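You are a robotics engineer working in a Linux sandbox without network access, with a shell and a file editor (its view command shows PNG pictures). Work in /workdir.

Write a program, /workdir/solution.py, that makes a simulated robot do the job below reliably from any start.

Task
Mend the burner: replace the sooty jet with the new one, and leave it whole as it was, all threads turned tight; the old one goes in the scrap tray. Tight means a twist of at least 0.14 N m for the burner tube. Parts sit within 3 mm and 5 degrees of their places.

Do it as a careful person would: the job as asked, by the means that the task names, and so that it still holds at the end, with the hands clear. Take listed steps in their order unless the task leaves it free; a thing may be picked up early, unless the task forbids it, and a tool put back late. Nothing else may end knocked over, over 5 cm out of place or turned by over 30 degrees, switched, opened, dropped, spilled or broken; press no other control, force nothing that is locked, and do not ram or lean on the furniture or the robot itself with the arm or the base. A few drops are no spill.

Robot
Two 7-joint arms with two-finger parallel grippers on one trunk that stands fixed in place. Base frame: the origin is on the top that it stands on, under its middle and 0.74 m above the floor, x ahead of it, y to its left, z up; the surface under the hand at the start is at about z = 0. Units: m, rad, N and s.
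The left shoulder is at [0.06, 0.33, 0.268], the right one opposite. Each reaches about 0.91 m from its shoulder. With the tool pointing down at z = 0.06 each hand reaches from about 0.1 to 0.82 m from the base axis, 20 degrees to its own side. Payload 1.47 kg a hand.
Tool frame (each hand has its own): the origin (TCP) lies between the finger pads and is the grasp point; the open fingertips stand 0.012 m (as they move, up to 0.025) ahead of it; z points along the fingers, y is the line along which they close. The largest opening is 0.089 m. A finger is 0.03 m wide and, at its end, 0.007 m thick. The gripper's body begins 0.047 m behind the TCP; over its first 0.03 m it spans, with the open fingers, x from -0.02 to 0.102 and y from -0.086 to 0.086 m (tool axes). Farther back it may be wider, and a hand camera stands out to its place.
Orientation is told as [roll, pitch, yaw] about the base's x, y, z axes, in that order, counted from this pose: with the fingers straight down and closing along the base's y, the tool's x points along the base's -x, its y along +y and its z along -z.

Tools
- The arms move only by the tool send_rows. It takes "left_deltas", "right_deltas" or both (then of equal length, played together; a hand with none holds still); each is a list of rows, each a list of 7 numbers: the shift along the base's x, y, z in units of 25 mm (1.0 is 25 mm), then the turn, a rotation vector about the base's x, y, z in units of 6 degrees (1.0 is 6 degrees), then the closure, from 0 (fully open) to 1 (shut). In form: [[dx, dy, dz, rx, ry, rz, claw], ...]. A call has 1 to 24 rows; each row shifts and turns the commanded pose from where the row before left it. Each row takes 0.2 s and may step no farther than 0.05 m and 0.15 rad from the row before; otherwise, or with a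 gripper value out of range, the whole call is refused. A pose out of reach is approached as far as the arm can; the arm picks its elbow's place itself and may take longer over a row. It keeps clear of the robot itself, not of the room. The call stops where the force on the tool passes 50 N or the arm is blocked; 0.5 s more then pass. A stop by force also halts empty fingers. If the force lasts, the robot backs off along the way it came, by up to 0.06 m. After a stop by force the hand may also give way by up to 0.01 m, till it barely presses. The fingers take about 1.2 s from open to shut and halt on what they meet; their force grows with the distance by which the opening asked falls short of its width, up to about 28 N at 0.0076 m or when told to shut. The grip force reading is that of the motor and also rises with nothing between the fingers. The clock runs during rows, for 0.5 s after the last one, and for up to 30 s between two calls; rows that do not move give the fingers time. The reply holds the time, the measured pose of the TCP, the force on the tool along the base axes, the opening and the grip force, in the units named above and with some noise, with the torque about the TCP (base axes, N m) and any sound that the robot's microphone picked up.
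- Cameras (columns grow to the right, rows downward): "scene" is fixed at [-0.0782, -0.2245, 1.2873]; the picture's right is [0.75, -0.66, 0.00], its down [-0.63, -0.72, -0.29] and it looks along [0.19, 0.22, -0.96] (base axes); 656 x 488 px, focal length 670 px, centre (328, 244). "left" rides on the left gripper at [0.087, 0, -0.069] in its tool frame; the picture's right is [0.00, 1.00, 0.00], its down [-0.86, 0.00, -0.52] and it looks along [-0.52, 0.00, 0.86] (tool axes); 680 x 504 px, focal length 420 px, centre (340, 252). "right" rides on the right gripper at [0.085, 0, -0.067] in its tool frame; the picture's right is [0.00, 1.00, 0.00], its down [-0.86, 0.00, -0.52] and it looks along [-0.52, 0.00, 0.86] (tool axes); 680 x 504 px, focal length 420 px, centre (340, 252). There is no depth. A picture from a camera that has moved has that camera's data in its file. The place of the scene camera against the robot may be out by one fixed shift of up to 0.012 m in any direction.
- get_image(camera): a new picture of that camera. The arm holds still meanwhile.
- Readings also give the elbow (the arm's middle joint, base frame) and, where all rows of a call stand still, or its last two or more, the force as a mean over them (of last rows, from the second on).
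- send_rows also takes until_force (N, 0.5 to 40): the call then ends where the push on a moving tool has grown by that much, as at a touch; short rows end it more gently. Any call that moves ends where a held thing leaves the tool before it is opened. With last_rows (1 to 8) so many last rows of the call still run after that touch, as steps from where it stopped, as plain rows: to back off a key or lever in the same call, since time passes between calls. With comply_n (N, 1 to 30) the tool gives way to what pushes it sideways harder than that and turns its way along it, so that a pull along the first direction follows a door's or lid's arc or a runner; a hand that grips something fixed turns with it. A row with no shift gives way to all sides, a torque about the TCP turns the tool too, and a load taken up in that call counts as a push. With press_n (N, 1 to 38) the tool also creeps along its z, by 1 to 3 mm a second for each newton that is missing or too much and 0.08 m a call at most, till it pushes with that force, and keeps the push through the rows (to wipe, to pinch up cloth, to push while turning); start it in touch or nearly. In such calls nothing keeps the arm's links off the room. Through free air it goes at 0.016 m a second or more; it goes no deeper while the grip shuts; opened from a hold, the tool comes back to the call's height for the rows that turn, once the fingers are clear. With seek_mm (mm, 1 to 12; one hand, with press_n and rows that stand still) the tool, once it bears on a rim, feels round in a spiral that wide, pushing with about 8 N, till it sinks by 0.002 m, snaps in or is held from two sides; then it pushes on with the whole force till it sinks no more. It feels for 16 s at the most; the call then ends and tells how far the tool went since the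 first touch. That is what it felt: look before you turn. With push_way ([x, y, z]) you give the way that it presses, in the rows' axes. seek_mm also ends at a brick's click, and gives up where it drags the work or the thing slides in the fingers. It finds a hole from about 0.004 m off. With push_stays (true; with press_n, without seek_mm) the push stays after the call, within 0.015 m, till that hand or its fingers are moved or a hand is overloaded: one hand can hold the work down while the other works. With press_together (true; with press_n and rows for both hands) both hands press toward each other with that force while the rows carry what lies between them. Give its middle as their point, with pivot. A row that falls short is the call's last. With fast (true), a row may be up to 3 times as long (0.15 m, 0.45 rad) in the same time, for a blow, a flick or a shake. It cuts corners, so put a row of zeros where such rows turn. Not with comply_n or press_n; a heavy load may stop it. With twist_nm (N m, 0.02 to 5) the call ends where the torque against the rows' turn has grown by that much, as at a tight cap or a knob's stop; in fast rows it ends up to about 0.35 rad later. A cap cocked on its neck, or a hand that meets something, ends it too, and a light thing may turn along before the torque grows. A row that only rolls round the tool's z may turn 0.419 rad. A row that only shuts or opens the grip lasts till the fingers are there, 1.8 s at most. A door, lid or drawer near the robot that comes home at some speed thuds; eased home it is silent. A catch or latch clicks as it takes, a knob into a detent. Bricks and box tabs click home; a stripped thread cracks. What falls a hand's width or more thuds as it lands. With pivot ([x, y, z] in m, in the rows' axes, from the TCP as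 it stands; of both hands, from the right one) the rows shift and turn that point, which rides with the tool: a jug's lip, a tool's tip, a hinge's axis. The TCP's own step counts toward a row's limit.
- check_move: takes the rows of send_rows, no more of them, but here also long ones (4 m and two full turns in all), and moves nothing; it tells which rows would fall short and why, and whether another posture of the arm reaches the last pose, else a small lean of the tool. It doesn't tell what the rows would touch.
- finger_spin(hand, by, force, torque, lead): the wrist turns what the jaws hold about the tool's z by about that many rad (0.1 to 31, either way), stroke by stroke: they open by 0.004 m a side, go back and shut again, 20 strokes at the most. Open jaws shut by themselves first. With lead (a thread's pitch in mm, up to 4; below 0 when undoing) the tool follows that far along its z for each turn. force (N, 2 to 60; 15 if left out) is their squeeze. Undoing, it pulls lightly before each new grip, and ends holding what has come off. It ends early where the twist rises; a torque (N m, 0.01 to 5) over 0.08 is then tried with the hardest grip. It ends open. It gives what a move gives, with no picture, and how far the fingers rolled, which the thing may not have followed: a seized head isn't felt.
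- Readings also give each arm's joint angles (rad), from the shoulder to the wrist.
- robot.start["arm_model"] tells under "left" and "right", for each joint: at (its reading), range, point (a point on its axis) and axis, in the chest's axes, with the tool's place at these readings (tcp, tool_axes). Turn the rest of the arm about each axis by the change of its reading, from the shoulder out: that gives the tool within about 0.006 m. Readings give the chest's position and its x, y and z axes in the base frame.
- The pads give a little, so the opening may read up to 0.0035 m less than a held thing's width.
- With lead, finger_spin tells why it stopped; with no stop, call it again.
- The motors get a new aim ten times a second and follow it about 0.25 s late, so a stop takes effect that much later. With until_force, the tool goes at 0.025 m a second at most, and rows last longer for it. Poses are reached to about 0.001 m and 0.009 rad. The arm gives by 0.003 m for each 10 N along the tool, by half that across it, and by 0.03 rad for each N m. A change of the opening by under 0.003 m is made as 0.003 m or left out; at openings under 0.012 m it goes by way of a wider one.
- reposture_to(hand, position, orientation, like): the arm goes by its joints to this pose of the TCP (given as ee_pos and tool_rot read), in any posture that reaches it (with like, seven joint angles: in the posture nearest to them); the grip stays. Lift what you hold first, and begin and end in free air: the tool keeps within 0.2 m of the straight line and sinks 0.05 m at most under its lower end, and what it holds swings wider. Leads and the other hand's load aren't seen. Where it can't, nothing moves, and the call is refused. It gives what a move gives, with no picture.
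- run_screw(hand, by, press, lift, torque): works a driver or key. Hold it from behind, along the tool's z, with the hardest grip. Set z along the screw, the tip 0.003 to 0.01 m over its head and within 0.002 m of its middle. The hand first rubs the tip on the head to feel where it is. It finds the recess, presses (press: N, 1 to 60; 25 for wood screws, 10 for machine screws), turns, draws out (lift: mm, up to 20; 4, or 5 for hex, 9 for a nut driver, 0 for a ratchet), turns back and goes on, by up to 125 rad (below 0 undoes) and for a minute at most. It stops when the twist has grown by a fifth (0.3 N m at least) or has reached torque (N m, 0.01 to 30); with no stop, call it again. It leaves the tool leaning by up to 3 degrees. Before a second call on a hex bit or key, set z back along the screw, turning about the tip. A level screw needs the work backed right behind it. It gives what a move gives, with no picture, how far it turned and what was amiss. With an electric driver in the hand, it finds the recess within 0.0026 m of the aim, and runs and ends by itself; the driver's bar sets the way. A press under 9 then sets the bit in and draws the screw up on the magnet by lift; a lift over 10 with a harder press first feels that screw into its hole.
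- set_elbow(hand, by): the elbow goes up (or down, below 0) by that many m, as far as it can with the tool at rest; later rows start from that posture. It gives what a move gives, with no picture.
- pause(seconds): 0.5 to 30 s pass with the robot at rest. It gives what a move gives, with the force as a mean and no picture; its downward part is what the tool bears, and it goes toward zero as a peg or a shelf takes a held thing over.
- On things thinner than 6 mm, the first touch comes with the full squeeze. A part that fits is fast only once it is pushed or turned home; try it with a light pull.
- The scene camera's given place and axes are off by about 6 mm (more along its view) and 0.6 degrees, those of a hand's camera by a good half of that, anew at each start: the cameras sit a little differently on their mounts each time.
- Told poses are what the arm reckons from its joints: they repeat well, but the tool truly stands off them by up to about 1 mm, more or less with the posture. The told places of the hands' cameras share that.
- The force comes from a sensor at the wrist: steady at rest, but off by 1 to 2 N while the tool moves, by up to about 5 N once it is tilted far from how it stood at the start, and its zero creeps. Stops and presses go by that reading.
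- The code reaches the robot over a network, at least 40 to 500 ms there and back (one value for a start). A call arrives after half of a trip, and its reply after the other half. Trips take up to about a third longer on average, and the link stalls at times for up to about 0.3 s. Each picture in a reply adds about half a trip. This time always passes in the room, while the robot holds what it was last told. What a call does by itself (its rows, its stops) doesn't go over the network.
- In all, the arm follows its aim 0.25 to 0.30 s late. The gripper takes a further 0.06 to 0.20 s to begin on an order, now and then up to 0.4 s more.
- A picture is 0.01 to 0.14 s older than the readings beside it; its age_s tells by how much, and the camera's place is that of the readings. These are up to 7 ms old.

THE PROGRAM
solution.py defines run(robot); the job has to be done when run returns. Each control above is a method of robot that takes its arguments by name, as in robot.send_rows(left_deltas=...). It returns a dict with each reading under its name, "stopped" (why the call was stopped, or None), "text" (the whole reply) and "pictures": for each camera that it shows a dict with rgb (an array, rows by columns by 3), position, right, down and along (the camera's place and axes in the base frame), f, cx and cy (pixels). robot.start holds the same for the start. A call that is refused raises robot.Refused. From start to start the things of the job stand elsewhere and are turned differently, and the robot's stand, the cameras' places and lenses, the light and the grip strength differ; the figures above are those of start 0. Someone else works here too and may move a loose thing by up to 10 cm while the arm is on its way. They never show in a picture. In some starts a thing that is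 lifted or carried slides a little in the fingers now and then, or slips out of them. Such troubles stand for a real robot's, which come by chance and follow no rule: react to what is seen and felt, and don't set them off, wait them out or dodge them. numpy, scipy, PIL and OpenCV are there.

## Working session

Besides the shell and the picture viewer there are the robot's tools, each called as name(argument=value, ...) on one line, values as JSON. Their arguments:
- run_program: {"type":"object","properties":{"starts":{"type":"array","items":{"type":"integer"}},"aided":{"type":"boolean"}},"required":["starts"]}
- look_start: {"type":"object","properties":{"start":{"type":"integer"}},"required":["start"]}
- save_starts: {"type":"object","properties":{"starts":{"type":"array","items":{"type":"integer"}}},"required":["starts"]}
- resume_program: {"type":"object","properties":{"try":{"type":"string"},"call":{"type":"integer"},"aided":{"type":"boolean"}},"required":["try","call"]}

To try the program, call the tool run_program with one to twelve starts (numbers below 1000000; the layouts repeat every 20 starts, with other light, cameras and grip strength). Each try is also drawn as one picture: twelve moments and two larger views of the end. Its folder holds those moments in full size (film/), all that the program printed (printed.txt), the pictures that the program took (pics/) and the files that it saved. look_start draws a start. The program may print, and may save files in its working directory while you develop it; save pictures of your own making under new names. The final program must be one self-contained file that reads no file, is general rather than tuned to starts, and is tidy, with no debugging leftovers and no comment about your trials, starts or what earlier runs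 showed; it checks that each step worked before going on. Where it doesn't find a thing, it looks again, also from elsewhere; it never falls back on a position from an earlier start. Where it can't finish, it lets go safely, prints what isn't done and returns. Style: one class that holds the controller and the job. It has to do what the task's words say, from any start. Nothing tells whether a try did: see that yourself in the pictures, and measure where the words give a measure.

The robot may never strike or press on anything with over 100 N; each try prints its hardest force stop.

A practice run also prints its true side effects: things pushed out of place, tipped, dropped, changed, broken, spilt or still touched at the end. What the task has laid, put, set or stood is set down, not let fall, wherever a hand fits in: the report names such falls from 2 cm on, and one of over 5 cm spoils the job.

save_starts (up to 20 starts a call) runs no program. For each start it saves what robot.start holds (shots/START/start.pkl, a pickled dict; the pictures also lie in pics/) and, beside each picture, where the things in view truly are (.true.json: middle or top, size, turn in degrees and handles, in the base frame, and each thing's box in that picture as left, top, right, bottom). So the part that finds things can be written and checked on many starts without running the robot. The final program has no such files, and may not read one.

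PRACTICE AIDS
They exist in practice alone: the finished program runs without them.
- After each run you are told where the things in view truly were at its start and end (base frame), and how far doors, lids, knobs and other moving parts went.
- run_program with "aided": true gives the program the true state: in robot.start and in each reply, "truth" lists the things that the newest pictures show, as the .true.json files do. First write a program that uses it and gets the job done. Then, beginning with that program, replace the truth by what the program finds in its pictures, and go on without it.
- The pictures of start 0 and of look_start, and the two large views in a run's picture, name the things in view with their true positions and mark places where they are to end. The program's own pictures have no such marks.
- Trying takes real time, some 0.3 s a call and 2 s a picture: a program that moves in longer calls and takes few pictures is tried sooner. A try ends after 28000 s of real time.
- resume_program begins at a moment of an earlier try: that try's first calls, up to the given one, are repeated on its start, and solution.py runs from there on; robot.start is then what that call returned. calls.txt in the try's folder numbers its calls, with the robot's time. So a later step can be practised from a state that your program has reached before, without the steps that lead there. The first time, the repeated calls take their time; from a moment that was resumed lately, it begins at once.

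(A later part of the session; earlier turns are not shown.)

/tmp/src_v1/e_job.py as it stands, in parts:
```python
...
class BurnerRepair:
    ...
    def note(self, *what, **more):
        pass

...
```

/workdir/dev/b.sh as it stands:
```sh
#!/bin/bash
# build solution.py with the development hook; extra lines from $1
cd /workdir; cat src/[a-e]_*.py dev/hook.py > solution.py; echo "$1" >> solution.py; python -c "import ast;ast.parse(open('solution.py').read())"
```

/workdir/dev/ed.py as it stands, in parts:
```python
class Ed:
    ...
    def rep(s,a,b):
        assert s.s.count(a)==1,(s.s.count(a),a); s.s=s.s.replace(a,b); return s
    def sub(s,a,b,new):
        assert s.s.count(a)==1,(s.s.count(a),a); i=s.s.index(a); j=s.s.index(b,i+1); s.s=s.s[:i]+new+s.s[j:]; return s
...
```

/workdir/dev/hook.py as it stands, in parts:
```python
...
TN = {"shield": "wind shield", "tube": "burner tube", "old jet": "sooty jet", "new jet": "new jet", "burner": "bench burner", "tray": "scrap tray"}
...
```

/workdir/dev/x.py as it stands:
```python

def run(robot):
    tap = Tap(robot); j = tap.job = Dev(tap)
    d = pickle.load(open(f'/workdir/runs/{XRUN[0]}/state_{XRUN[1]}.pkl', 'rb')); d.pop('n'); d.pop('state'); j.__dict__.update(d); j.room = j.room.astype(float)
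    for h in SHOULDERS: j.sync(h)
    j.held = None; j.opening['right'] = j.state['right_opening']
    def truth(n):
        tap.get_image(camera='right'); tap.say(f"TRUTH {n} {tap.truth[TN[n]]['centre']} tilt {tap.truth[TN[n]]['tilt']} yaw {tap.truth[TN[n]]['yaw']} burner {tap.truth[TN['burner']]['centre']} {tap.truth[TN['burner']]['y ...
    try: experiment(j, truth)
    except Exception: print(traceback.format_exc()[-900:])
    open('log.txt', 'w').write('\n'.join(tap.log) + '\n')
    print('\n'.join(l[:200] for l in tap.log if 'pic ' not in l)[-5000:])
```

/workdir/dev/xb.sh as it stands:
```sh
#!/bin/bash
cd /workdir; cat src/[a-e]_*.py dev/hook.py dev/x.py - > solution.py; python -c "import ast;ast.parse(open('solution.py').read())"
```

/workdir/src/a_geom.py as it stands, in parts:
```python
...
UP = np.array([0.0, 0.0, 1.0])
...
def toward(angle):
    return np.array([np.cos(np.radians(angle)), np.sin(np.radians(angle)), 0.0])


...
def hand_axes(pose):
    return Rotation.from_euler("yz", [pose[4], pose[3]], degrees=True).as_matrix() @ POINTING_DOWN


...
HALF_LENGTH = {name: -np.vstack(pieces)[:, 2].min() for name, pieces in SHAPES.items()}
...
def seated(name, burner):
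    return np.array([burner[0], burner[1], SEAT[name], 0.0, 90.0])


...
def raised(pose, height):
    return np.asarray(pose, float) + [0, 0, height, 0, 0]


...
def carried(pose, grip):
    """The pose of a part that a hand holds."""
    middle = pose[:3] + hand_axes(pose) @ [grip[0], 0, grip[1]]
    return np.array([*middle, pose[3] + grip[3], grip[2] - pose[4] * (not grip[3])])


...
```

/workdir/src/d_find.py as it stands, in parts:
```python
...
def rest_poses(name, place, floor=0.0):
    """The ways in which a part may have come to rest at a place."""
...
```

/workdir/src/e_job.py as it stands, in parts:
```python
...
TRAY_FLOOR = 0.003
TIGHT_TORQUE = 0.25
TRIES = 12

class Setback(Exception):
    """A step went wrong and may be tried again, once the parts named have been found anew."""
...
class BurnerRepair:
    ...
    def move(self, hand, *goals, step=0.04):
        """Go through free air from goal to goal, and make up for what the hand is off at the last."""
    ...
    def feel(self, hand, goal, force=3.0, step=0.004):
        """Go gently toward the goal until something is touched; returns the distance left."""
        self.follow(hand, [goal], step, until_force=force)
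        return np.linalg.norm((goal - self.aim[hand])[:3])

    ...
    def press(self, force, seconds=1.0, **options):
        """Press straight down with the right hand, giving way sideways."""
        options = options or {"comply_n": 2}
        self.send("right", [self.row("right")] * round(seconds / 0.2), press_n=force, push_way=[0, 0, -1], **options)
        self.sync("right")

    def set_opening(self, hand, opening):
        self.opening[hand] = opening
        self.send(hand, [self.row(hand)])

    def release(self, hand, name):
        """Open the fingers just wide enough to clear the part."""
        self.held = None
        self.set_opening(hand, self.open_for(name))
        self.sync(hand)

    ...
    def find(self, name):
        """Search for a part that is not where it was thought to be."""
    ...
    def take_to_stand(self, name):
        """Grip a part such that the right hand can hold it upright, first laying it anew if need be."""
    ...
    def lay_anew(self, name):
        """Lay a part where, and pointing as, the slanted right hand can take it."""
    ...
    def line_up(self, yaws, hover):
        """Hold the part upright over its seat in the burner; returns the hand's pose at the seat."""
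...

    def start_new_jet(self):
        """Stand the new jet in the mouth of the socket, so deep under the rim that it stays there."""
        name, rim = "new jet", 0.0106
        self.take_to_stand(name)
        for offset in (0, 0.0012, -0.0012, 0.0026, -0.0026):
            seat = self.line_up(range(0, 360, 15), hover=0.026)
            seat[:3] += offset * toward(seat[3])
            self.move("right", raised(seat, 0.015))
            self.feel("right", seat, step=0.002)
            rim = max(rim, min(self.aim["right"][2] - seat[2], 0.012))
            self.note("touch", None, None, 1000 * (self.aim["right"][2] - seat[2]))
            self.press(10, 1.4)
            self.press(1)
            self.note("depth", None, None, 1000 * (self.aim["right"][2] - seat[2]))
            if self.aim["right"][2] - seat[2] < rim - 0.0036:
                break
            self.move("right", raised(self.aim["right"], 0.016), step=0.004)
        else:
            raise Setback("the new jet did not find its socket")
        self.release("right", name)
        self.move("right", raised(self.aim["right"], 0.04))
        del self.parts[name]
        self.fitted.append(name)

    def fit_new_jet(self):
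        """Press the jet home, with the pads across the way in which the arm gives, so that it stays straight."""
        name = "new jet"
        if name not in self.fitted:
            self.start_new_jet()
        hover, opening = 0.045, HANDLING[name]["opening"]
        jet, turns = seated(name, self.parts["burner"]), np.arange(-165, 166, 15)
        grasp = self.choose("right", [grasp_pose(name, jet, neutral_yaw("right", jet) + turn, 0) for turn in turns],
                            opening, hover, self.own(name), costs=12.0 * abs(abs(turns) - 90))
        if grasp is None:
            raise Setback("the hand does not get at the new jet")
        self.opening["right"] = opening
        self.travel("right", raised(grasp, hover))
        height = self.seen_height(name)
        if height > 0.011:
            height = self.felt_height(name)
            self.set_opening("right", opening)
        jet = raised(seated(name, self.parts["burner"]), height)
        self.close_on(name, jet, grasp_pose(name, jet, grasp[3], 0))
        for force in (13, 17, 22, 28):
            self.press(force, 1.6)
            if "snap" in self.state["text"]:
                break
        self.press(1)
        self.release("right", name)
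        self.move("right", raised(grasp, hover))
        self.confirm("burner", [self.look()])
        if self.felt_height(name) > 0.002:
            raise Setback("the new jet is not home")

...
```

```bash
cd /workdir; cat src/a_geom.py; cat dev/ins.py; cat dev/hook.py
```

```text
"""Mend the bench burner: take off wind shield and tube, swap the jet, and put it together again.

Lengths are in metres and angles in degrees. The pose of a part is [x, y, z, heading, pitch]: its
middle, and the direction from its foot to its top (pitch 90 stands, 0 lies, -90 is upside down).
The pose of a hand is [x, y, z, yaw, tilt]: with a positive tilt it leans toward its yaw and
carries its camera on top.
"""
import contextlib
import functools
import itertools

import cv2
import numpy as np
from scipy import ndimage
from scipy.optimize import least_squares
from scipy.spatial import cKDTree
from scipy.spatial.transform import Rotation

UP = np.array([0.0, 0.0, 1.0])
POINTING_DOWN = np.diag([-1.0, 1.0, -1.0])
FULL_OPENING = 0.0888
CAMERA = np.array([0.086, 0.0, -0.069])
SHOULDERS = {"left": np.array([0.06, 0.33]), "right": np.array([0.06, -0.33])}
SHOULDER_HEIGHT, UPPER_ARM, FOREARM, WRIST_RADIUS = 0.268, 0.298, 0.351, 0.05


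# ---------------------------------------------------------------------------------------------
# Geometry

def wrap(angle, period=360.0):
    return (angle + period / 2) % period - period / 2


def toward(angle):
    return np.array([np.cos(np.radians(angle)), np.sin(np.radians(angle)), 0.0])


def unit(vector):
    return vector / (np.linalg.norm(vector) + 1e-9)


def bearing(vector):
    return np.degrees(np.arctan2(vector[1], vector[0]))


def apart(a, b):
    """Distance between two places as seen from above."""
    return np.hypot(a[0] - b[0], a[1] - b[1])


def hand_axes(pose):
    return Rotation.from_euler("yz", [pose[4], pose[3]], degrees=True).as_matrix() @ POINTING_DOWN


def part_axes(pose):
    side = toward(pose[3] + 90)
    axis = toward(pose[3]) * np.cos(np.radians(pose[4])) + UP * np.sin(np.radians(pose[4]))
    return np.column_stack([side, np.cross(axis, side), axis])


def turned(*profile, sides=36):
    """Corners of a convex body with the given (radius, height) profile in millimetres."""
    angles = np.linspace(0, 2 * np.pi, sides, endpoint=False)
    return np.vstack([np.column_stack([r * np.cos(angles), r * np.sin(angles), np.full(sides, z)])
                      for r, z in profile]) / 1000


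def rounded_square(half, corner, height):
    centres = itertools.product((corner - half, half - corner), (corner - half, half - corner), [height])
    return np.vstack([turned((corner, 0), sides=16) + np.array(centre) / 1000 for centre in centres])


JET = [turned((2.9, -15), (3.9, -13.3), (3.9, -5)), turned((6.9, -5), (6.9, 8), sides=6), turned((5.3, 8), (1.8, 15))]

# Every part as convex pieces about its middle.
SHAPES = {
    "burner": [turned((49, -38), (51.7, -36.3), (51.7, -26.7)), turned((38.1, -20.5), (38.1, 16.7), (33, 20)),
               turned((25.2, 25), (25.2, 25.2)), turned((10.7, 27), (10.7, 38))],
    "shield": [turned((27, -51), (27, 47)), turned((26.2, 47)), turned((26.2, -51))],
    "tube": [turned((14.5, -40), (15.5, -38.9), (15.5, -20)), turned((12.2, -20), (12.2, 24)),
             turned((14.1, 24), (14.1, 40.7))],
    "old jet": JET,
    "new jet": JET,
    "tray": [np.vstack([rounded_square(39, 5, -9), rounded_square(40.8, 7.5, 9)]), rounded_square(40, 8.5, 9)],
}
RADIUS = {name: max(np.hypot(*piece[:, :2].T).max() for piece in pieces) for name, pieces in SHAPES.items()}
HALF_LENGTH = {name: -np.vstack(pieces)[:, 2].min() for name, pieces in SHAPES.items()}

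# Height of each part's middle over the table when it sits in the burner.
SEAT = {"shield": 0.109, "tube": 0.104, "old jet": 0.081, "new jet": 0.081}
PARTS_BENEATH = {"shield": 2, "tube": 1, "old jet": 0, "new jet": 0}
THREAD_TURN = 1080

# For each part: the opening that clears it, the widths it may read in the fingers, how far the
# fingertips reach down a standing part, and how far off its middle a slanted hand takes a lying one.
JET_HANDLING = {"opening": 0.028, "widths": (0.009, 0.0155), "depth": 0.016, "toward top": 0.002}
HANDLING = {
    "shield": {"opening": 0.080, "widths": (0.049, 0.058), "depth": 0.046, "toward top": 0.022},
    "tube": {"opening": 0.046, "widths": (0.020, 0.034), "depth": 0.026, "toward top": 0.026},
    "old jet": JET_HANDLING,
    "new jet": JET_HANDLING,
}
JET_EXCESS = 0.017  # by which a jet is longer than it is wide


def placed(name, pose):
    axes = part_axes(pose)
    return [piece @ axes.T + pose[:3] for piece in SHAPES[name]]


def lies(pose):
    return abs(wrap(pose[4], 180)) < 45


def standing(name, place, heading=0.0):
    return np.array([place[0], place[1], HALF_LENGTH[name], heading, 90.0])


def seated(name, burner):
    return np.array([burner[0], burner[1], SEAT[name], 0.0, 90.0])


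def box(x0, x1, y0, y1, z0, z1, spacing=np.inf):
    """Points that fill a box; only its corners if no spacing is given."""
    lines = [np.linspace(a, b, max(2, int(abs(b - a) / spacing) + 2)) for a, b in ((x0, x1), (y0, y1), (z0, z1))]
    return np.array(list(itertools.product(*lines)))


def fingertip_reach(opening):
    """How far the fingertips stand ahead of the TCP; they swing on links 55 mm long."""
    return np.sqrt(0.055 ** 2 - (opening / 2 - 0.0089) ** 2) - 0.030


def finger_pieces(opening, margin=0.0, spacing=np.inf):
    """The two fingers as boxes in the tool frame."""
    tip, inner, wide = fingertip_reach(opening), opening / 2 - margin, 0.015 + margin
    steps = ((0.007, tip - 0.015, tip + margin), (0.016, tip - 0.038, tip - 0.015), (0.040, -0.06, tip - 0.038))
    return [box(-wide, wide, side * inner, side * (opening / 2 + thick + margin), back, front, spacing)
            for side in (1, -1) for thick, back, front in steps]


@functools.lru_cache
def hand_points(opening):
    """Points that fill fingers, gripper and camera, in the tool frame."""
    knuckle = 0.062 + 0.27 * opening
    return np.vstack(finger_pieces(opening, spacing=0.012) + [
        box(-0.02, 0.02, -knuckle, knuckle, -0.09, -0.047, 0.025),
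        box(-0.04, 0.04, -0.06, 0.06, -0.19, -0.065, 0.03),
        box(0.04, 0.11, -0.045, 0.045, -0.10, -0.045, 0.025)])


def wrist_middles(hand, pose):
    """Middles of the balls that cover the wrist, which stands off the tool's axis toward the raised elbow."""
    shoulder, along = np.append(SHOULDERS[hand], SHOULDER_HEIGHT), hand_axes(pose)[:, 2]
    wrist = flange = pose[:3] - 0.247 * along
    for _ in range(2):
        span = np.linalg.norm(wrist - shoulder)
        outward = unit(wrist - shoulder)
        share = np.clip((UPPER_ARM ** 2 - FOREARM ** 2 + span ** 2) / (2 * span), -UPPER_ARM, UPPER_ARM)
        elbow = shoulder + share * outward + np.sqrt(UPPER_ARM ** 2 - share ** 2) * unit(UP - outward[2] * outward)
        aside = 0.076 * unit(elbow - wrist - (elbow - wrist) @ along * along)
        wrist = flange + aside
    play = 0.45 * np.cross(along, aside)
    return np.array([flange + 0.03 * along, wrist, wrist + 0.08 * unit(elbow - wrist),
                     flange + 0.9 * aside + play, flange + 0.9 * aside - play])


def crowding(pose):
    """By how much wrist and camera come nearer to the robot's own columns than its arms allow."""
    wrist, camera = pose[:3] + np.array([[0, 0, -0.247], CAMERA]) @ hand_axes(pose).T
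    columns = [(np.zeros(2), 0.09, 0.08)] + [(shoulder, 0.175, 0.14) for shoulder in SHOULDERS.values()]
    return sum(max(for_wrist - apart(wrist, column), for_camera - apart(camera, column), 0)
               for column, for_wrist, for_camera in columns)


def stretch(hand, pose):
    """By how much the wrist is farther from its shoulder than the arm goes with precision."""
    return max(np.linalg.norm(wrist_middles(hand, pose)[1] - [*SHOULDERS[hand], SHOULDER_HEIGHT]) - 0.58, 0)


def in_the_open(pose):
    """The pose, moved toward the middle of the table until the hand can turn without meeting the robot."""
    for place in np.linspace(pose[:2], [0.28, 0.0], 21):
        if np.hypot(*place) > 0.15 and all(apart(place, shoulder) > 0.23 for shoulder in SHOULDERS.values()):
            break
    return np.array([*place, *pose[2:]])


def neutral_yaw(hand, place):
    """The yaw at which the wrist is in the middle of its range of roll."""
    return bearing(np.asarray(place)[:2] - SHOULDERS[hand]) + 180


def unwound(hand, pose):
    """The same pose, its yaw counted so that the wrist reaches it without passing its stop."""
    neutral = neutral_yaw(hand, pose)
    return np.array([*pose[:3], neutral + wrap(pose[3] - neutral), pose[4]])


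def raised(pose, height):
    return np.asarray(pose, float) + [0, 0, height, 0, 0]


def interpolate(corners, step, turn):
    """Poses from the first corner (left out) to the last, at most this step and turn apart."""
    path = []
    for a, b in itertools.pairwise(corners):
        count = int(np.ceil(max(np.linalg.norm((b - a)[:3]) / step, np.linalg.norm((b - a)[3:]) / turn)))
        path += [a + (b - a) * (k + 1) / count for k in range(count)]
    return path or [corners[-1]]


def grasp_pose(name, part, yaw, tilt, shift=0.0):
    """Where the hand grips a standing part by its upper end, or a lying one, shifted toward its top."""
    axes, tip = hand_axes([0, 0, 0, yaw, tilt]), fingertip_reach(2 * RADIUS[name])
    if not lies(part):
        upward = part_axes(part)[:, 2] * np.sign(part[4])
        place = part[:3] + upward * (HALF_LENGTH[name] - HANDLING[name]["depth"]) - axes[:, 2] * tip
    else:
        slant = np.clip(tilt / 30, -1, 1)
        lowest = (part[:3] + toward(part[3]) * (shift + HANDLING[name]["toward top"] * abs(slant))
                  - UP * min(RADIUS[name] - 0.002, 0.016))
        place = lowest - axes @ [-0.015 * slant, 0, tip]
    return np.array([*place, yaw, tilt])


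def crosswise(name, part, yaw):
    """The angle, 0 or 90, by which a jet lies across a hand of this yaw."""
    return 90.0 * ("jet" in name and lies(part) and abs(wrap(part[3] - yaw, 180)) > 60)


def opening_for(name, part, yaw):
    return HANDLING[name]["opening"] + JET_EXCESS * crosswise(name, part, yaw) / 90


def grip_of(name, pose, part):
    """How a part sits in a hand.

    Its middle along the tool's x and z, its pitch with the hand upright, and its heading less the hand's yaw.
    """
    local, axis, across = (part[:3] - pose[:3]) @ hand_axes(pose), part_axes(part)[:, 2], crosswise(name, part, pose[3])
    pitch = np.degrees(np.arctan2(axis[2], axis @ toward(pose[3] + across)))
    return np.array([local[0], local[2], pitch + pose[4] * (not across), across])


def carried(pose, grip):
    """The pose of a part that a hand holds."""
    middle = pose[:3] + hand_axes(pose) @ [grip[0], 0, grip[1]]
    return np.array([*middle, pose[3] + grip[3], grip[2] - pose[4] * (not grip[3])])


def holding(grip, middle, yaw, tilt):
    """The pose of a hand that holds its part's middle at the given point."""
    return np.array([*(middle[:3] - hand_axes([0, 0, 0, yaw, tilt]) @ [grip[0], 0, grip[1]]), yaw, tilt])


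def aiming(point, distance, yaw, tilt):
    """The pose of a hand whose camera sees the point a little above the middle of its picture."""
    sight = np.array([-0.62, 0, 0.785])
    return np.array([*(point[:3] - hand_axes([0, 0, 0, yaw, tilt]) @ (CAMERA + distance * sight)), yaw, tilt])


def distance_to_part(points, name, pose):
    """How near the points come to a part, its pieces taken as cylinders."""
    local = (points - pose[:3]) @ part_axes(pose)
    radial, least = np.hypot(local[:, 0], local[:, 1]), np.inf
    for piece in SHAPES[name]:
        beside = radial - np.hypot(piece[:, 0], piece[:, 1]).max()
        beyond = np.maximum(local[:, 2] - piece[:, 2].max(), piece[:, 2].min() - local[:, 2])
        least = min(least, np.where((beside > 0) & (beyond > 0), np.hypot(beside, beyond),
                                    np.maximum(beside, beyond)).min())
    return least
def experiment(j, truth):
    n='new jet'; j.take_to_stand(n); rng=np.random.default_rng(SEED); out=[]; L=j.robot.log
    for k in range(N):
        j.robot.get_image(camera='right'); off=toward(rng.uniform(0,360))*OFF; j.parts['burner'][:2]=(j.robot.truth[TN['burner']]['centre']+off)[:2]; a=len(L)
        try: j.start_new_jet(); r=''
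        except Setback as e: r=str(e)
        j.robot.get_image(camera='right'); t=j.robot.truth[TN[n]]; y=j.aim['right'][3]
        out.append(f"yaw{y:.0f} ahead{off@toward(y)*1000:.1f} "+' '.join(l.split('q=')[1].strip() for l in L[a:] if '# touch' in l or '# depth' in l)+f" z{t['centre'][2]} tilt{t['tilt']} {r} {'THUD' if any('thud' in l for l in L[a:]) else ''}")
        if t['centre'][2]<0.084 or 'thud' in out[-1].lower(): break
        if not r:
            j.move('right',raised(j.aim['right'],-0.04),step=0.01); j.set_opening('right',0.0); j.held=n; j.fitted.remove(n); j.parts[n]=seated(n,j.parts['burner']); j.move('right',raised(j.aim['right'],0.026),step=0.004)
    open('full.txt','w').write('\n'.join(L)); j.robot.log=out


# ---- development hook
import pickle, time, traceback
np.set_printoptions(suppress=True, precision=1, linewidth=200)
TN = {"shield": "wind shield", "tube": "burner tube", "old jet": "sooty jet", "new jet": "new jet", "burner": "bench burner", "tray": "scrap tray"}
class Tap:
    def __init__(s, r): s.r = r; s.start = r.start; s.Refused = r.Refused; s.truth = {}; s.log = []; s.pics = []; s.t = 0; s.n = 0; s.job = None
    def __getattr__(s, n):
        def f(**k):
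            o = getattr(s.r, n)(**k); s.t = o.get('time_s', s.t); s.n += 1
            for t in o.get('truth', []):
                if 'centre' in t: s.truth[t['name']] = t
            if n == 'get_image':
                c = dict(o['pictures']['right']); c['rgb'] = cv2.imencode('.png', c['rgb'])[1]; j = s.job
                s.pics.append(dict(cam=c, truth=o.get('truth', []), pos=j.measured('right')[0][:3], rot=j.measured('right')[1], opening=j.state['right_opening'], mount=j.mount.copy(), held=j.held, grip=j.grip, fitted=list(j.fitted), parts=dict(j.parts), t=s.t))
                s.say(f'pic {len(s.pics)-1}')
            elif n == 'check_move':
                if 'every row' not in o['text']: s.say('check: ' + o['text'][:150])
            else:
                h = 'left' if 'left_deltas' in k or k.get('hand') == 'left' else 'right'; x = [l for l in o['text'].split('\n') if not l.startswith(('left_', 'right_', 'time_s', 'chest', 'right joints', 'left joints'))]
                s.say(f"{h[0]} n{len(k.get(h+'_deltas',[]))} {({a:b for a,b in k.items() if 'deltas' not in a and a!='push_way'}) or ''} p={np.array(o[h+'_ee_pos'])*1000} r={np.degrees(o[h+'_tool_rot'])} F={o[h+'_wrist_force']} Tz={o[h+'_ft_torque'][2]} op={o[h+'_opening']*1000:.1f} q={np.round(np.degrees(o[h+'_joint angles'])).astype(int)} el={o[h+'_elbow'][2]*1000:.0f} " + ' | '.join(x)[:160])
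            return o
        return f
    def say(s, x): s.log.append(f'{s.t:6.1f} {x}')
class Dev(BurnerRepair):
    def err(s, name, pose):
        t = s.robot.truth.get(TN.get(name))
        if t is None or pose is None: return ''
        return f"err {(pose[:3]-t['centre'])*1000} y{t['yaw']:.0f} t{t['tilt']}"
    def note(s, what, name=None, pose=None, q=0, views=None, before=None):
        K = [1e3,1e3,1e3,1,1]
        if what == 'torques': s.robot.say(f'# torques {name}'); return
        if what == 'ends': s.robot.say(f'# ends {name} ' + ' '.join(f'{p*K} {e:.2f};' for p, e in zip(pose, q))); return
        if what == 'peaks': s.robot.say(f'# peaks {name} ' + ' '.join(f'{np.round(p[:2]*1000)} {e:.2f};' for p, e in pose)); return
        if what == 'likely': s.robot.say(f'# likely {name} ' + ' '.join(f'{np.round(p*K)} {e:.2f};' for p, e in pose)); return
        s.robot.say(f"# {what} {name} {None if pose is None else pose*K} q={q:.2f} {s.err(name,pose)}" + ('' if before is None else f' BEFORE {s.err(name,before)}'))
    def attempt(s, step):
        global RESUME
        if RESUME:
            if step.__name__ != RESUME[1]: return True
            d = pickle.load(open(f'/workdir/runs/{RESUME[0]}/state_{RESUME[1]}.pkl', 'rb')); s.robot.n = d.pop('n'); s.__dict__.update(d); RESUME = None
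            if d['room'] is not None: s.room = d['room'].astype(float)
        s.robot.say(f'## {step.__name__} call {s.robot.n}')
        d = {k: v for k, v in s.__dict__.items() if k != 'robot'}; d['state'] = {k: v for k, v in s.state.items() if k != 'pictures'}
        if s.room is not None: d['room'] = s.room.astype(np.float16)
        pickle.dump({**d, 'n': s.robot.n}, open(f'state_{step.__name__}.pkl', 'wb'))
        if step.__name__ == STOP: raise KeyboardInterrupt
        def wrapped():
            try: return step()
            except Setback as e: s.robot.say(f'#! {e}'); raise
        return super().attempt(wrapped)
    def find(s, name, *a):
        try: return super().find(name, *a)
        except Setback as e: s.robot.say(f'#! {e}'); raise
STOP = RESUME = None
def run(robot):
    tap = Tap(robot); job = tap.job = Dev(tap)
    try: job.run()
    except KeyboardInterrupt: pass
    except Exception: print(traceback.format_exc()[-900:])
    print('t', tap.t)
    open('log.txt', 'w').write('\n'.join(tap.log) + '\n')
    pickle.dump(dict(pics=tap.pics, heights=job.heights, grey=job.grey, parts=job.parts, kept=job.kept_free), open('data.pkl', 'wb'))
```

```bash
cd /workdir; cat runs/059_start161/log.txt; echo; grep -n "" runs/059_start161/full.txt | grep -E "# (confirm|touch|depth|grip)" | cut -c1-170 | tail -120
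```

```text
yaw120 ahead0.9 8.73 5.93 z0.086 tilt2  
yaw120 ahead-1.5 11.15 6.45 z0.086 tilt4  
yaw120 ahead0.8 10.09 6.19 z0.086 tilt1  
yaw120 ahead-1.5 9.33 7.03 10.48 6.18 z0.086 tilt3  
yaw120 ahead2.0 10.22 6.22 z0.086 tilt2  
yaw120 ahead1.7 10.43 7.03 10.58 7.78 10.29 6.39 z0.086 tilt4  
yaw120 ahead-2.0 11.67 11.27 11.43 11.33 11.72 11.52 11.52 8.72 11.95 11.45 z0.107 tilt2 the new jet did not find its socket 
yaw120 ahead1.8 10.18 7.98 10.57 7.87 11.41 6.91 z0.087 tilt5  
yaw120 ahead0.4 8.82 7.42 10.07 6.77 z0.087 tilt5  
yaw120 ahead-0.7 11.14 7.54 z0.006 tilt90  

3: 244.7 # confirm new jet [340.6 -49.8   6.  127.3   0. ] q=0.70 err [-2.4  1.2  0. ] y-127 t90
13: 263.8 # confirm new jet [380.4 139.6   6.  150.1   0. ] q=0.73 err [-2.6  0.6  0. ] y-104 t90
17: 268.7 # confirm new jet [381.3 139.3   6.  149.9   0. ] q=0.64 err [-1.7  0.3  0. ] y-104 t90
24: 279.7 # grip new jet [330.5  44.7 106.9 120.3  90.1] q=0.69 err [-0.5 -0.3  0.9] y-60 t0 BEFORE err [-0.4 -0.4  0.8] y-60 t0
25: 279.7 # confirm burner [331.3  45.7  38.    0.   90. ] q=0.48 err [-1.7  0.7  0. ] y-90 t0
31: 286.7 # touch None None q=8.73 
34: 290.9 # depth None None q=5.93 
47: 306.1 # grip new jet [334.8  44.2 107.9 120.1  89.5] q=0.57 err [-0.2  0.2  0.9] y-60 t1 BEFORE err [ 0.  -0.1 -0.5] y-60 t1
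48: 306.1 # confirm burner [332.2  43.9  38.    0.   90. ] q=0.33 err [-0.8 -1.1  0. ] y-90 t0
52: 310.7 # touch None None q=11.15 
55: 314.9 # depth None None q=6.45 
65: 326.0 # grip new jet [334.7  46.8 106.6 120.1  90.2] q=0.56 err [-0.3 -0.2  1.6] y-60 t4 BEFORE err [-0.2 -0.5  1.6] y-60 t4
66: 326.0 # confirm burner [331.2  46.   38.    0.   90. ] q=0.45 err [-1.8  1.   0. ] y-90 t0
71: 331.8 # touch None None q=10.09 
74: 336.0 # depth None None q=6.19 
86: 349.7 # grip new jet [333.9  44.9 107.  120.2  90.5] q=0.44 err [-0.1 -0.1  2. ] y-60 t2 BEFORE err [-0.1 -0.2  1.3] y-60 t2
87: 349.7 # confirm burner [330.8  45.5  38.    0.   90. ] q=0.44 err [-1.2  0.5  0. ] y-90 t0
92: 355.6 # touch None None q=9.33 
95: 359.8 # depth None None q=7.03 
101: 365.7 # grip new jet [331.6  43.6 106.3 120.3  90.3] q=0.61 err [-0.4  0.6  1.3] y-60 t5 BEFORE err [-0.2  0.4  1.3] y-60 t5
102: 365.7 # confirm burner [330.8  45.5  38.    0.   90. ] q=0.42 err [-1.2  1.5  0. ] y-90 t0
107: 371.5 # touch None None q=10.48 
110: 375.7 # depth None None q=6.18 
120: 387.1 # grip new jet [331.6  45.7 106.  119.6  90.4] q=0.52 err [-0.4  0.7  1. ] y-60 t3 BEFORE err [-0.4  0.6  1.4] y-60 t3
121: 387.1 # confirm burner [330.4  45.4  38.    0.   90. ] q=0.41 err [-1.6  1.4  0. ] y-90 t0
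126: 392.8 # touch None None q=10.22 
129: 397.1 # depth None None q=6.22 
139: 408.3 # grip new jet [329.9  45.4 107.3 119.8  89.9] q=0.51 err [-1.1  0.4  1.3] y-60 t2 BEFORE err [-1.   0.2  0.4] y-60 t2
140: 408.3 # confirm burner [330.   45.6  38.    0.   90. ] q=0.44 err [-2.   1.6  0. ] y-90 t0
145: 414.2 # touch None None q=10.43 
148: 418.4 # depth None None q=7.03 
153: 423.2 # grip new jet [330.7  44.2 106.8 119.8  90. ] q=0.72 err [-1.3  1.2  1.8] y-60 t2 BEFORE err [-1.3  1.3  2. ] y-60 t2
154: 423.2 # confirm burner [330.3  45.5  38.    0.   90. ] q=0.47 err [-1.7  1.5  0. ] y-90 t0
159: 428.9 # touch None None q=10.58 
162: 433.2 # depth None None q=7.78 
167: 438.0 # grip new jet [329.8  45.7 107.2 120.3  89.7] q=0.46 err [-1.2  0.7  1.2] y-59 t2 BEFORE err [-1.1  0.5  1.2] y-59 t2
168: 438.0 # confirm burner [330.2  45.4  38.    0.   90. ] q=0.48 err [-1.8  1.4  0. ] y-90 t0
173: 443.9 # touch None None q=10.29 
176: 448.1 # depth None None q=6.39 
187: 460.6 # grip new jet [331.2  41.2 107.2 119.9  90.9] q=0.63 err [-0.8  1.2  1.2] y-59 t4 BEFORE err [-0.7  1.2  1.2] y-59 t4
188: 460.6 # confirm burner [330.1  42.5  38.    0.   90. ] q=0.40 err [-0.9 -0.5  0. ] y-90 t0
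193: 466.3 # touch None None q=11.67 
196: 470.5 # depth None None q=11.27 
200: 473.8 # grip new jet [330.7  41.3 107.5 119.8  89.6] q=0.51 err [-1.3  1.3  1.5] y-59 t2 BEFORE err [-1.2  1.2  1.5] y-59 t2
201: 473.8 # confirm burner [329.1  44.2  38.    0.   90. ] q=0.49 err [-1.9  1.2  0. ] y-90 t0
206: 479.5 # touch None None q=11.43 
209: 483.7 # depth None None q=11.33 
213: 487.0 # grip new jet [331.2  41.3 107.2 119.7  90.1] q=0.49 err [-0.8  2.3  1.2] y-59 t2 BEFORE err [-0.7  2.2  1. ] y-59 t2
214: 487.0 # confirm burner [329.7  43.3  38.    0.   90. ] q=0.32 err [-1.3  0.3  0. ] y-90 t0
218: 491.5 # touch None None q=11.72 
221: 495.7 # depth None None q=11.52 
225: 499.0 # grip new jet [331.3  40.9 107.9 120.1  89.9] q=0.60 err [-1.7  1.9  1.9] y-59 t2 BEFORE err [-1.7  1.9  1.6] y-59 t2
226: 499.0 # confirm burner [329.4  44.5  38.    0.   90. ] q=0.46 err [-1.6  1.5  0. ] y-90 t0
230: 503.6 # touch None None q=11.52 
233: 507.8 # depth None None q=8.72 
238: 512.2 # grip new jet [329.4  44.3 107.3 120.3  89.4] q=0.50 err [-1.6  1.3  1.3] y-58 t3 BEFORE err [-1.7  1.5  1.3] y-58 t3
239: 512.2 # confirm burner [329.1  44.5  38.    0.   90. ] q=0.49 err [-1.9  1.5  0. ] y-90 t0
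243: 516.8 # touch None None q=11.95 
246: 521.0 # depth None None q=11.45 
252: 525.4 # grip new jet [329.6  44.4 107.4 119.8  89. ] q=0.47 err [-1.4  1.4  1.4] y-59 t3 BEFORE err [-1.3  1.4  1.3] y-59 t3
253: 525.4 # confirm burner [329.1  44.5  38.    0.   90. ] q=0.48 err [-1.9  1.5  0. ] y-90 t0
257: 530.2 # touch None None q=10.18 
260: 534.5 # depth None None q=7.98 
264: 538.1 # grip new jet [329.4  43.8 106.8 119.8  89.8] q=0.47 err [-1.6  1.8  1.8] y-59 t2 BEFORE err [-1.6  1.9  2.1] y-59 t2
265: 538.1 # confirm burner [329.1  44.3  38.    0.   90. ] q=0.45 err [-1.9  1.3  0. ] y-90 t0
269: 542.8 # touch None None q=10.57 
272: 547.0 # depth None None q=7.87 
277: 551.8 # grip new jet [329.2  44.2 107.  119.9  89.9] q=0.52 err [-0.8  2.2  2. ] y-59 t1 BEFORE err [-0.7  2.   1.8] y-59 t1
278: 551.8 # confirm burner [329.   44.4  38.    0.   90. ] q=0.42 err [-2.   1.4  0. ] y-90 t0
282: 556.4 # touch None None q=11.41 
285: 560.6 # depth None None q=6.91 
295: 572.3 # grip new jet [328.5  41.9 107.1 119.9  90.6] q=0.61 err [-1.5  0.9  1.1] y-58 t5 BEFORE err [-1.4  0.8  0.8] y-58 t5
296: 572.3 # confirm burner [329.   44.3  38.    0.   90. ] q=0.44 err [-2.   1.3  0. ] y-90 t0
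300: 577.1 # touch None None q=8.82 
303: 581.4 # depth None None q=7.42 
307: 585.1 # grip new jet [329.9  42.2 106.5 120.   90.6] q=0.44 err [-1.1  1.2  1.5] y-58 t6 BEFORE err [-1.1  1.1  1.8] y-58 t6
308: 585.1 # confirm burner [329.   44.2  38.    0.   90. ] q=0.46 err [-2.   1.2  0. ] y-90 t0
313: 590.9 # touch None None q=10.07 
316: 595.1 # depth None None q=6.77 
326: 606.2 # grip new jet [331.6  42.9 107.  120.   90.5] q=0.59 err [-1.4  1.9  1. ] y-58 t5 BEFORE err [-1.3  1.8  0.7] y-58 t5
327: 606.2 # confirm burner [329.3  42.2  38.    0.   90. ] q=0.36 err [-0.7 -0.8  0. ] y-89 t0
331: 610.7 # touch None None q=11.14 
334: 614.9 # depth None None q=7.54 
```

```bash
cd /workdir; cat dev/ed.py; python - <<'E'
import sys; sys.path.insert(0,'dev')
from ed import Ed
with Ed('src/e_job.py') as e:
    e.sub('    def start_new_jet(self):', '    def fit_new_jet(self):', '''    def peck(self, seat):
        """Press the held jet down over its seat, and follow where it slides; tells whether it stands firm."""
        foot = (seated(self.held, self.parts["burner"])[:3] - HALF_LENGTH[self.held] * UP - seat[:3]) @ hand_axes(seat)
        for _ in range(4):
            self.move("right", raised(seat, 0.015))
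            self.feel("right", seat, step=0.002)
            self.note("touch", None, None, 1000 * (self.aim["right"][2] - seat[2]))
            self.press(10, 1.4)
            self.press(1)
            off = self.aim["right"][:3] - seat[:3] + (self.aim_axes["right"] - hand_axes(seat)) @ foot
            self.note("depth", None, None, 1000 * off[2])
            if off[2] < JET_STANDS:
                return True
            self.move("right", raised(self.aim["right"], 0.016 - off[2]), step=0.004)
            if off[2] > JET_ENTERS:
                break
            seat = seat + [off[0], off[1], 0, 0, 0]
        return False

    def start_new_jet(self):
        """Stand the new jet in the mouth of the socket, so deep under the rim that it stays there."""
        name = "new jet"
        self.take_to_stand(name)
        seat = self.line_up(range(0, 360, 15), hover=0.026)
        offsets = [(0, 0), (0.0015, 0), (0.0015, 180), (0.0015, 90), (0.0015, 270), (0.003, 0), (0.003, 180)]
        if not any(self.peck(seat + [*(far * toward(seat[3] + way)), 0, 0]) for far, way in offsets):
            raise Setback("the new jet did not find its socket")
        self.release("right", name)
        self.move("right", raised(self.aim["right"], 0.04))
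        del self.parts[name]
        self.fitted.append(name)

''')
    e.rep('TIGHT_TORQUE = 0.25\n', 'JET_ENTERS, JET_STANDS = 0.0095, 0.0068  # heights of a jet over its seat\nTIGHT_TORQUE = 0.25\n')
E
grep -n "def fit_new_jet" -B3 -A3 src/e_job.py
(echo "XRUN=('055_start161','fit_new_jet'); SEED=1; N=14; OFF=0.002"; cat dev/ins.py) | dev/xb.sh
```

```text
class Ed:
    def __init__(s,f): s.f='/workdir/'+f; s.s=open(s.f).read()
    def rep(s,a,b):
        assert s.s.count(a)==1,(s.s.count(a),a); s.s=s.s.replace(a,b); return s
    def sub(s,a,b,new):
        assert s.s.count(a)==1,(s.s.count(a),a); i=s.s.index(a); j=s.s.index(b,i+1); s.s=s.s[:i]+new+s.s[j:]; return s
    def __enter__(s): return s
    def __exit__(s,e,*a):
        if e is None: open(s.f,'w').write(s.s)
888-        del self.parts[name]
889-        self.fitted.append(name)
890-
891:    def fit_new_jet(self):
892-        """Press the jet home, with the pads across the way in which the arm gives, so that it stays straight."""
893-        name = "new jet"
894-        if name not in self.fitted:
```

resume_program(try="055_start161", call=135, aided=true)

```text
start 161: the program ran to its end; ended at 851 s after 413 calls; force stops 0; side effects: bn jet is still touched; picture: runs/060_start161/film.png
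truly, at the start (base frame, m): wind shield middle [0.335, 0.045, 0.109], turned -90.0 degrees; new jet middle [0.343, -0.051, 0.006], turned -127.0 degrees; burner tube middle [0.335, 0.045, 0.104], turned -90.0 degrees; scrap tray top [0.265, 0.205, 0.004], turned -90.0 degrees; small gas can middle [0.315, -0.235, 0.07], turned -90.0 degrees; bench burner middle [0.335, 0.045, 0.038], turned -90.0 degrees; burner leaflet middle [0.574, 0.03, 0.133], turned -101.0 degrees; scrap tray middle [0.265, 0.205, 0.009], turned -90.0 degrees
truly, at the end (base frame, m): wind shield middle [0.221, 0.022, 0.051], turned -65.0 degrees; new jet middle [0.333, 0.036, 0.095], turned -91.0 degrees; burner tube middle [0.171, 0.08, 0.04], turned 124.0 degrees; sooty jet middle [0.241, 0.208, 0.01], turned 68.0 degrees; scrap tray top [0.265, 0.205, 0.004], turned -90.0 degrees; bench burner middle [0.331, 0.043, 0.038], turned -89.0 degrees; burner leaflet middle [0.574, 0.03, 0.133], turned -101.0 degrees; scrap tray middle [0.265, 0.205, 0.009], turned -90.0 degrees; small gas can middle [0.315, -0.235, 0.07], turned -90.0 degrees
yaw120 ahead0.9 9.61 6.58 z0.086 tilt1  
yaw120 ahead-1.5 8.89 6.40 z0.086 tilt4  
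yaw120 ahead0.7 10.61 5.91 z0.086 tilt1  
yaw121 ahead-1.5 11.29 11.20 10.69 5.92 z0.086 tilt1  
yaw120 ahead2.0 10.87 6.96 10.67 6.82 9.57 6.90 9.07 6.68 z0.086 tilt2  
yaw120 ahead1.7 9.97 6.93 9.47 7.00 8.87 7.02 9.97 6.53 z0.086 tilt1  
yaw120 ahead-2.0 11.81 11.40 9.11 6.05 z0.086 tilt1  
yaw120 ahead1.8 10.44 7.40 8.94 7.37 9.44 7.27 9.24 6.95 10.44 8.61 8.74 8.14 10.14 8.44 8.94 8.45 9.44 6.90 9.34 6.49 z0.086 tilt1  
yaw120 ahead0.4 8.95 6.25 z0.086 tilt1  
yaw120 ahead-0.7 8.70 6.68 z0.086 tilt5  
yaw120 ahead-1.7 11.75 11.13 9.05 7.04 9.05 6.68 z0.087 tilt6  
yaw120 ahead0.6  z0.106 tilt5 the burner is not where it was 
yaw120 ahead2.0 10.34 6.67 z0.087 tilt3  
yaw120 ahead-1.9 11.89 11.53 9.49 7.44 9.09 7.20 10.29 7.34 10.09 7.30 11.59 11.72 11.49 11.55 11.69 11.55 11.29 7.48 10.19 7.19 9.39 7.08 9.29 7.04 11.29 11.71 z0.095 tilt5 the new jet did not find i
```

```bash
cd /workdir; python - <<'E'
import sys; sys.path.insert(0,'dev')
from ed import Ed
with Ed('src/e_job.py') as e:
    e.sub('    def peck(self, seat):', '    def fit_new_jet(self):', '''    def peck(self, seat):
        """Press the held jet down toward this pose of the hand; returns by how much its foot ends off that."""
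        foot = (carried(seat, self.grip)[:3] - HALF_LENGTH[self.held] * UP - seat[:3]) @ hand_axes(seat)
        above, here = raised(seat, 0.015), self.aim["right"]
        self.move("right", raised(here, max(above[2] - here[2], 0)), above, step=0.005)
        self.feel("right", seat, step=0.002)
        self.press(10, 1.4)
        self.press(1)
        off = self.aim["right"][:3] - seat[:3] + (self.aim_axes["right"] - hand_axes(seat)) @ foot
        self.note("depth", None, None, 1000 * off[2])
        return off

    def find_socket(self, seat):
        """Feel the rim with the held jet, then peck about until it is so deep under the rim that it will stay."""
        def beside(far, way):
            return seat + [*(far * toward(seat[3] + way)), 0, 0]

        rim = self.peck(beside(0.0065, 90))[2]
        for far, way in SEARCH_PATTERN if 0.007 < rim < 0.0135 else ():
            aim = beside(far, way)
            for _ in range(3):
                off = self.peck(aim)
                if rim - off[2] > 0.0042:
                    return
                if rim - off[2] < 0.0012:
                    break
                aim[:2] += off[:2]
        raise Setback("the new jet did not find its socket")

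    def start_new_jet(self):
        """Stand the new jet in the mouth of the socket."""
        name = "new jet"
        self.take_to_stand(name)
        self.find_socket(self.line_up(range(0, 360, 15), hover=0.026))
        self.release("right", name)
        self.move("right", raised(self.aim["right"], 0.04))
        del self.parts[name]
        self.fitted.append(name)

''')
    e.rep('JET_ENTERS, JET_STANDS = 0.0095, 0.0068  # heights of a jet over its seat\n', 'SEARCH_PATTERN = [(0, 0), (0.0015, 0), (0.0015, 180), (0.0015, 90), (0.0015, 270), (0.003, 0), (0.003, 180)]\n')
E
(echo "XRUN=('055_start161','fit_new_jet'); SEED=1; N=16; OFF=0.002"; cat dev/ins.py) | dev/xb.sh
```

```text
(no output)
```

resume_program(try="055_start161", call=135, aided=true)

```text
start 161: the program ran to its end; ended at 973 s after 454 calls; force stops 0; side effects: none; picture: runs/061_start161/film.png
truly, at the start (base frame, m): wind shield middle [0.335, 0.045, 0.109], turned -90.0 degrees; new jet middle [0.343, -0.051, 0.006], turned -127.0 degrees; burner tube middle [0.335, 0.045, 0.104], turned -90.0 degrees; scrap tray top [0.265, 0.205, 0.004], turned -90.0 degrees; small gas can middle [0.315, -0.235, 0.07], turned -90.0 degrees; bench burner middle [0.335, 0.045, 0.038], turned -90.0 degrees; burner leaflet middle [0.574, 0.03, 0.133], turned -101.0 degrees; scrap tray middle [0.265, 0.205, 0.009], turned -90.0 degrees
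truly, at the end (base frame, m): wind shield middle [0.221, 0.022, 0.051], turned -65.0 degrees; new jet middle [0.315, 0.105, 0.006], turned 69.0 degrees; burner tube middle [0.171, 0.08, 0.04], turned 124.0 degrees; sooty jet middle [0.241, 0.208, 0.01], turned 68.0 degrees; scrap tray top [0.265, 0.205, 0.004], turned -90.0 degrees; bench burner middle [0.329, 0.042, 0.038], turned -88.0 degrees; scrap tray middle [0.265, 0.205, 0.009], turned -90.0 degrees; burner leaflet middle [0.574, 0.03, 0.133], turned -101.0 degrees; small gas can middle [0.315, -0.235, 0.07], turned -90.0 degrees; thumbtack middle [0.245, -0.315, 0.016], turned -90.0 degrees
yaw120 ahead0.9 11.82 7.04 z0.086 tilt1  
yaw120 ahead-1.5 11.24 6.15 z0.086 tilt3  
yaw120 ahead0.7 11.31 6.67 z0.086 tilt3  
yaw120 ahead-1.5 11.32 7.47 7.22 7.29 6.83 z0.087 tilt6  
yaw120 ahead2.0  z0.106 tilt6 the burner is not where it was 
yaw120 ahead1.7 11.66 8.89 8.89 9.02 10.34 10.15 10.02 11.17 9.55 9.49 9.39 9.31 9.35 9.09 10.07 10.22 9.89 10.67 z0.091 tilt6 the new jet did not find its socket 
yaw120 ahead-2.0 11.52 11.26 11.02 11.57 11.52 11.41 10.97 11.47 z0.091 tilt7 the new jet did not find its socket 
yaw120 ahead1.8 12.09 10.41 10.61 10.46 10.31 10.36 10.51 11.36 10.23 10.04 10.13 9.96 9.86 10.11 10.49 10.73 10.26 10.51 11.01 z0.091 tilt8 the new jet did not find its socket 
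yaw120 ahead0.4 13.64 z0.091 tilt7 the new jet did not find its socket 
yaw285 ahead0.2 13.60 z0.092 tilt6 the new jet did not find its socket 
yaw285 ahead1.9 12.74 12.85 12.77 12.84 12.94 12.55 13.57 13.06 z0.091 tilt6 the new jet did not find its socket 
yaw285 ahead-0.0 13.52 z0.092 tilt6 the new jet did not find its socket 
yaw285 ahead-1.9 12.67 12.68 12.70 12.51 12.94 12.87 12.66 3.91 z0.006 tilt90
```

```bash
cd /workdir; python - <<'E'
import sys; sys.path.insert(0,'dev')
from ed import Ed
with Ed('src/e_job.py') as e:
    e.rep('def peck(self, seat):','def peck(self, seat, force):')
    e.rep('''        self.press(10, 1.4)
        self.press(1)
        off =''','''        self.press(force, 1.4)
        self.press(1)
        off =''')
    e.sub('    def find_socket(self, seat):', '    def fit_new_jet(self):', '''    def find_socket(self, seat):
        """Feel the rim with the held jet, then peck about; tells whether the jet is in so deep that it will stay."""
        def beside(far, way):
            return seat + [*(far * toward(seat[3] + way)), 0, 0]

        rim = self.peck(beside(0.0065, 90), 3)[2]
        for far, way in SEARCH_PATTERN if 0.007 < rim < 0.0135 else ():
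            aim = beside(far, way)
            for _ in range(3):
                off = self.peck(aim, 10)
                if rim - off[2] > 0.0043:
                    return rim - off[2] < 0.007 and np.hypot(*off[:2]) < 0.004
                if rim - off[2] < 0.0014:
                    break
                aim[:2] += off[:2]
        return False

    def start_new_jet(self):
        """Stand the new jet in the mouth of the socket."""
        name = "new jet"
        self.take_to_stand(name)
        if not self.find_socket(self.line_up(range(0, 360, 15), hover=0.026)):
            self.move("right", raised(self.aim["right"], 0.03), step=0.005)
            self.lay_anew(name)
            raise Setback("the new jet did not find its socket")
        self.release("right", name)
        self.move("right", raised(self.aim["right"], 0.04))
        del self.parts[name]
        self.fitted.append(name)

''')
E
cat > dev/ins.py <<'E'
def experiment(j, truth):
    n='new jet'; rng=np.random.default_rng(SEED); out=[]; L=j.robot.log
    for k in range(N):
        try: j.take_to_stand(n)
        except Setback as e: out.append(str(e)); j.find(n); continue
        j.robot.get_image(camera='right'); off=toward(rng.uniform(0,360))*OFF; j.parts['burner'][:2]=(j.robot.truth[TN['burner']]['centre']+off)[:2]; a=len(L)
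        try: j.start_new_jet(); r=''
        except Setback as e: r=str(e)
        j.robot.get_image(camera='right'); t=j.robot.truth[TN[n]]; y=j.aim['right'][3]
        out.append(f"yaw{y:.0f} ahead{off@toward(y)*1000:.1f} "+' '.join(l.split('q=')[1].strip() for l in L[a:] if '# touch' in l or '# depth' in l)+f" z{t['centre'][2]} tilt{t['tilt']} {r} {'THUD' if any('thud' in l for l in L[a:]) else ''}")
        if 'thud' in out[-1].lower() or (not r and t['centre'][2]<0.084): break
        if not r:
            j.move('right',raised(j.aim['right'],-0.04),step=0.01); j.set_opening('right',0.0); j.held=n; j.fitted.remove(n); j.parts[n]=rest_poses(n,j.parts['burner'])[1]*[1,1,1,1,0]; j.move('right',raised(j.aim['right'],0.026),step=0.004)
            try: j.lay_anew(n)
            except Setback as e: out.append(str(e)); j.find(n)
    open('full.txt','w').write('\n'.join(L)); j.robot.log=out
E
(echo "XRUN=('055_start161','fit_new_jet'); SEED=1; N=12; OFF=0.002"; cat dev/ins.py) | dev/xb.sh
```

```text
(no output)
```

resume_program(try="055_start161", call=135, aided=true)

```text
start 161: the program ran to its end; ended at 1126 s after 554 calls; force stops 0; side effects: none; picture: runs/062_start161/film.png
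truly, at the start (base frame, m): wind shield middle [0.335, 0.045, 0.109], turned -90.0 degrees; new jet middle [0.343, -0.051, 0.006], turned -127.0 degrees; burner tube middle [0.335, 0.045, 0.104], turned -90.0 degrees; scrap tray top [0.265, 0.205, 0.004], turned -90.0 degrees; small gas can middle [0.315, -0.235, 0.07], turned -90.0 degrees; bench burner middle [0.335, 0.045, 0.038], turned -90.0 degrees; burner leaflet middle [0.574, 0.03, 0.133], turned -101.0 degrees; scrap tray middle [0.265, 0.205, 0.009], turned -90.0 degrees
truly, at the end (base frame, m): new jet middle [0.392, 0.16, 0.006], turned -104.0 degrees; burner tube middle [0.171, 0.08, 0.04], turned 124.0 degrees; sooty jet middle [0.241, 0.208, 0.01], turned 68.0 degrees; bench burner middle [0.331, 0.044, 0.038], turned -89.0 degrees; scrap tray middle [0.265, 0.205, 0.009], turned -90.0 degrees; burner leaflet middle [0.574, 0.03, 0.133], turned -101.0 degrees
yaw120 ahead0.9 11.27 7.01 7.01 6.91 z0.087 tilt1  
yaw120 ahead-1.5 11.40 6.35 z0.086 tilt4  
yaw120 ahead0.8 11.18 6.09 z0.086 tilt0  
yaw120 ahead-1.5 11.77 6.55 z0.086 tilt4  
yaw120 ahead2.0 11.09 11.07 11.14 11.08 11.02 10.98 5.79 z0.086 tilt4  
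yaw120 ahead1.7 12.26 7.46 z0.087 tilt4  
yaw120 ahead-2.0 11.58 7.04 z0.086 tilt5  
yaw150 ahead2.0 11.41 7.13 7.17 7.21 8.91 9.33 9.12 10.88 8.83 9.01 8.40 8.28 8.57 8.29 11.20 10.94 z0.006 tilt90 the new jet did not find its socket 
yaw120 ahead0.4 11.82 6.58 z0.086 tilt1  
yaw120 ahead-0.7 11.76 6.20 z0.086 tilt2  
yaw120 ahead-1.8 11.69 6.87 z0.086 tilt5  
yaw120 ahead0.6 11.75 6.44 z0.086 tilt1
```

```bash
cd /workdir; python - <<'E'
import sys; sys.path.insert(0,'dev')
from ed import Ed
with Ed('src/e_job.py') as e:
    e.rep('''            for _ in range(3):
                off = self.peck(aim, 10)
                if rim - off[2] > 0.0043:''','''            for force, enough in ((10, 0.0044), (12, 0.0042), (13, 0.0040)):
                off = self.peck(aim, force)
                if rim - off[2] > enough:''')
E
(echo "XRUN=('055_start172','fit_new_jet'); SEED=2; N=10; OFF=0.0015"; cat dev/ins.py) | dev/xb.sh
```

```text
(no output)
```

resume_program(try="055_start172", call=134, aided=true)

```text
start 172: the program ran to its end; ended at 1004 s after 435 calls; force stops 0; side effects: none; picture: runs/063_start172/film.png
truly, at the start (base frame, m): wind shield middle [0.335, 0.095, 0.109], turned -90.0 degrees; new jet middle [0.237, 0.054, 0.006], turned 161.0 degrees; burner tube middle [0.335, 0.095, 0.104], turned -90.0 degrees; scrap tray top [0.265, 0.255, 0.004], turned -90.0 degrees; burner leaflet middle [0.523, 0.201, 0.133], turned -94.0 degrees; bench burner middle [0.335, 0.095, 0.038], turned -90.0 degrees; small gas can middle [0.315, -0.185, 0.07], turned -90.0 degrees; scrap tray middle [0.265, 0.255, 0.009], turned -90.0 degrees
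truly, at the end (base frame, m): wind shield middle [0.459, -0.07, 0.051], turned -180.0 degrees; new jet middle [0.19, 0.069, 0.006], turned 45.0 degrees; sooty jet middle [0.264, 0.279, 0.01], turned 14.0 degrees; scrap tray top [0.265, 0.255, 0.004], turned -90.0 degrees; bench burner middle [0.332, 0.093, 0.038], turned -88.0 degrees; scrap tray middle [0.265, 0.255, 0.009], turned -90.0 degrees; burner leaflet middle [0.523, 0.201, 0.133], turned -94.0 degrees
yaw300 ahead-1.4 11.02 6.86 6.61 z0.087 tilt2  
yaw300 ahead-1.5 10.70 5.31 z0.086 tilt4  
yaw300 ahead1.5 10.62 6.01 z0.086 tilt3  
yaw300 ahead-0.1 10.99 7.11 8.03 7.70 8.35 8.24 8.00 10.29 10.33 7.46 7.16 7.13 10.81 5.97 z0.087 tilt3  
yaw300 ahead0.2 10.64 5.30 z0.086 tilt1  
yaw300 ahead1.2 11.13 6.25 z0.086 tilt1  
yaw300 ahead-0.9 11.15 6.51 z0.087 tilt0  
yaw300 ahead0.3 10.81 5.65 z0.086 tilt0  
yaw300 ahead-1.4 10.84 5.86 z0.086 tilt2  
yaw300 ahead0.7 10.80 6.17 z0.086 tilt2
```

```bash
cd /workdir; dev/b.sh ""
```

```text
(no output)
```

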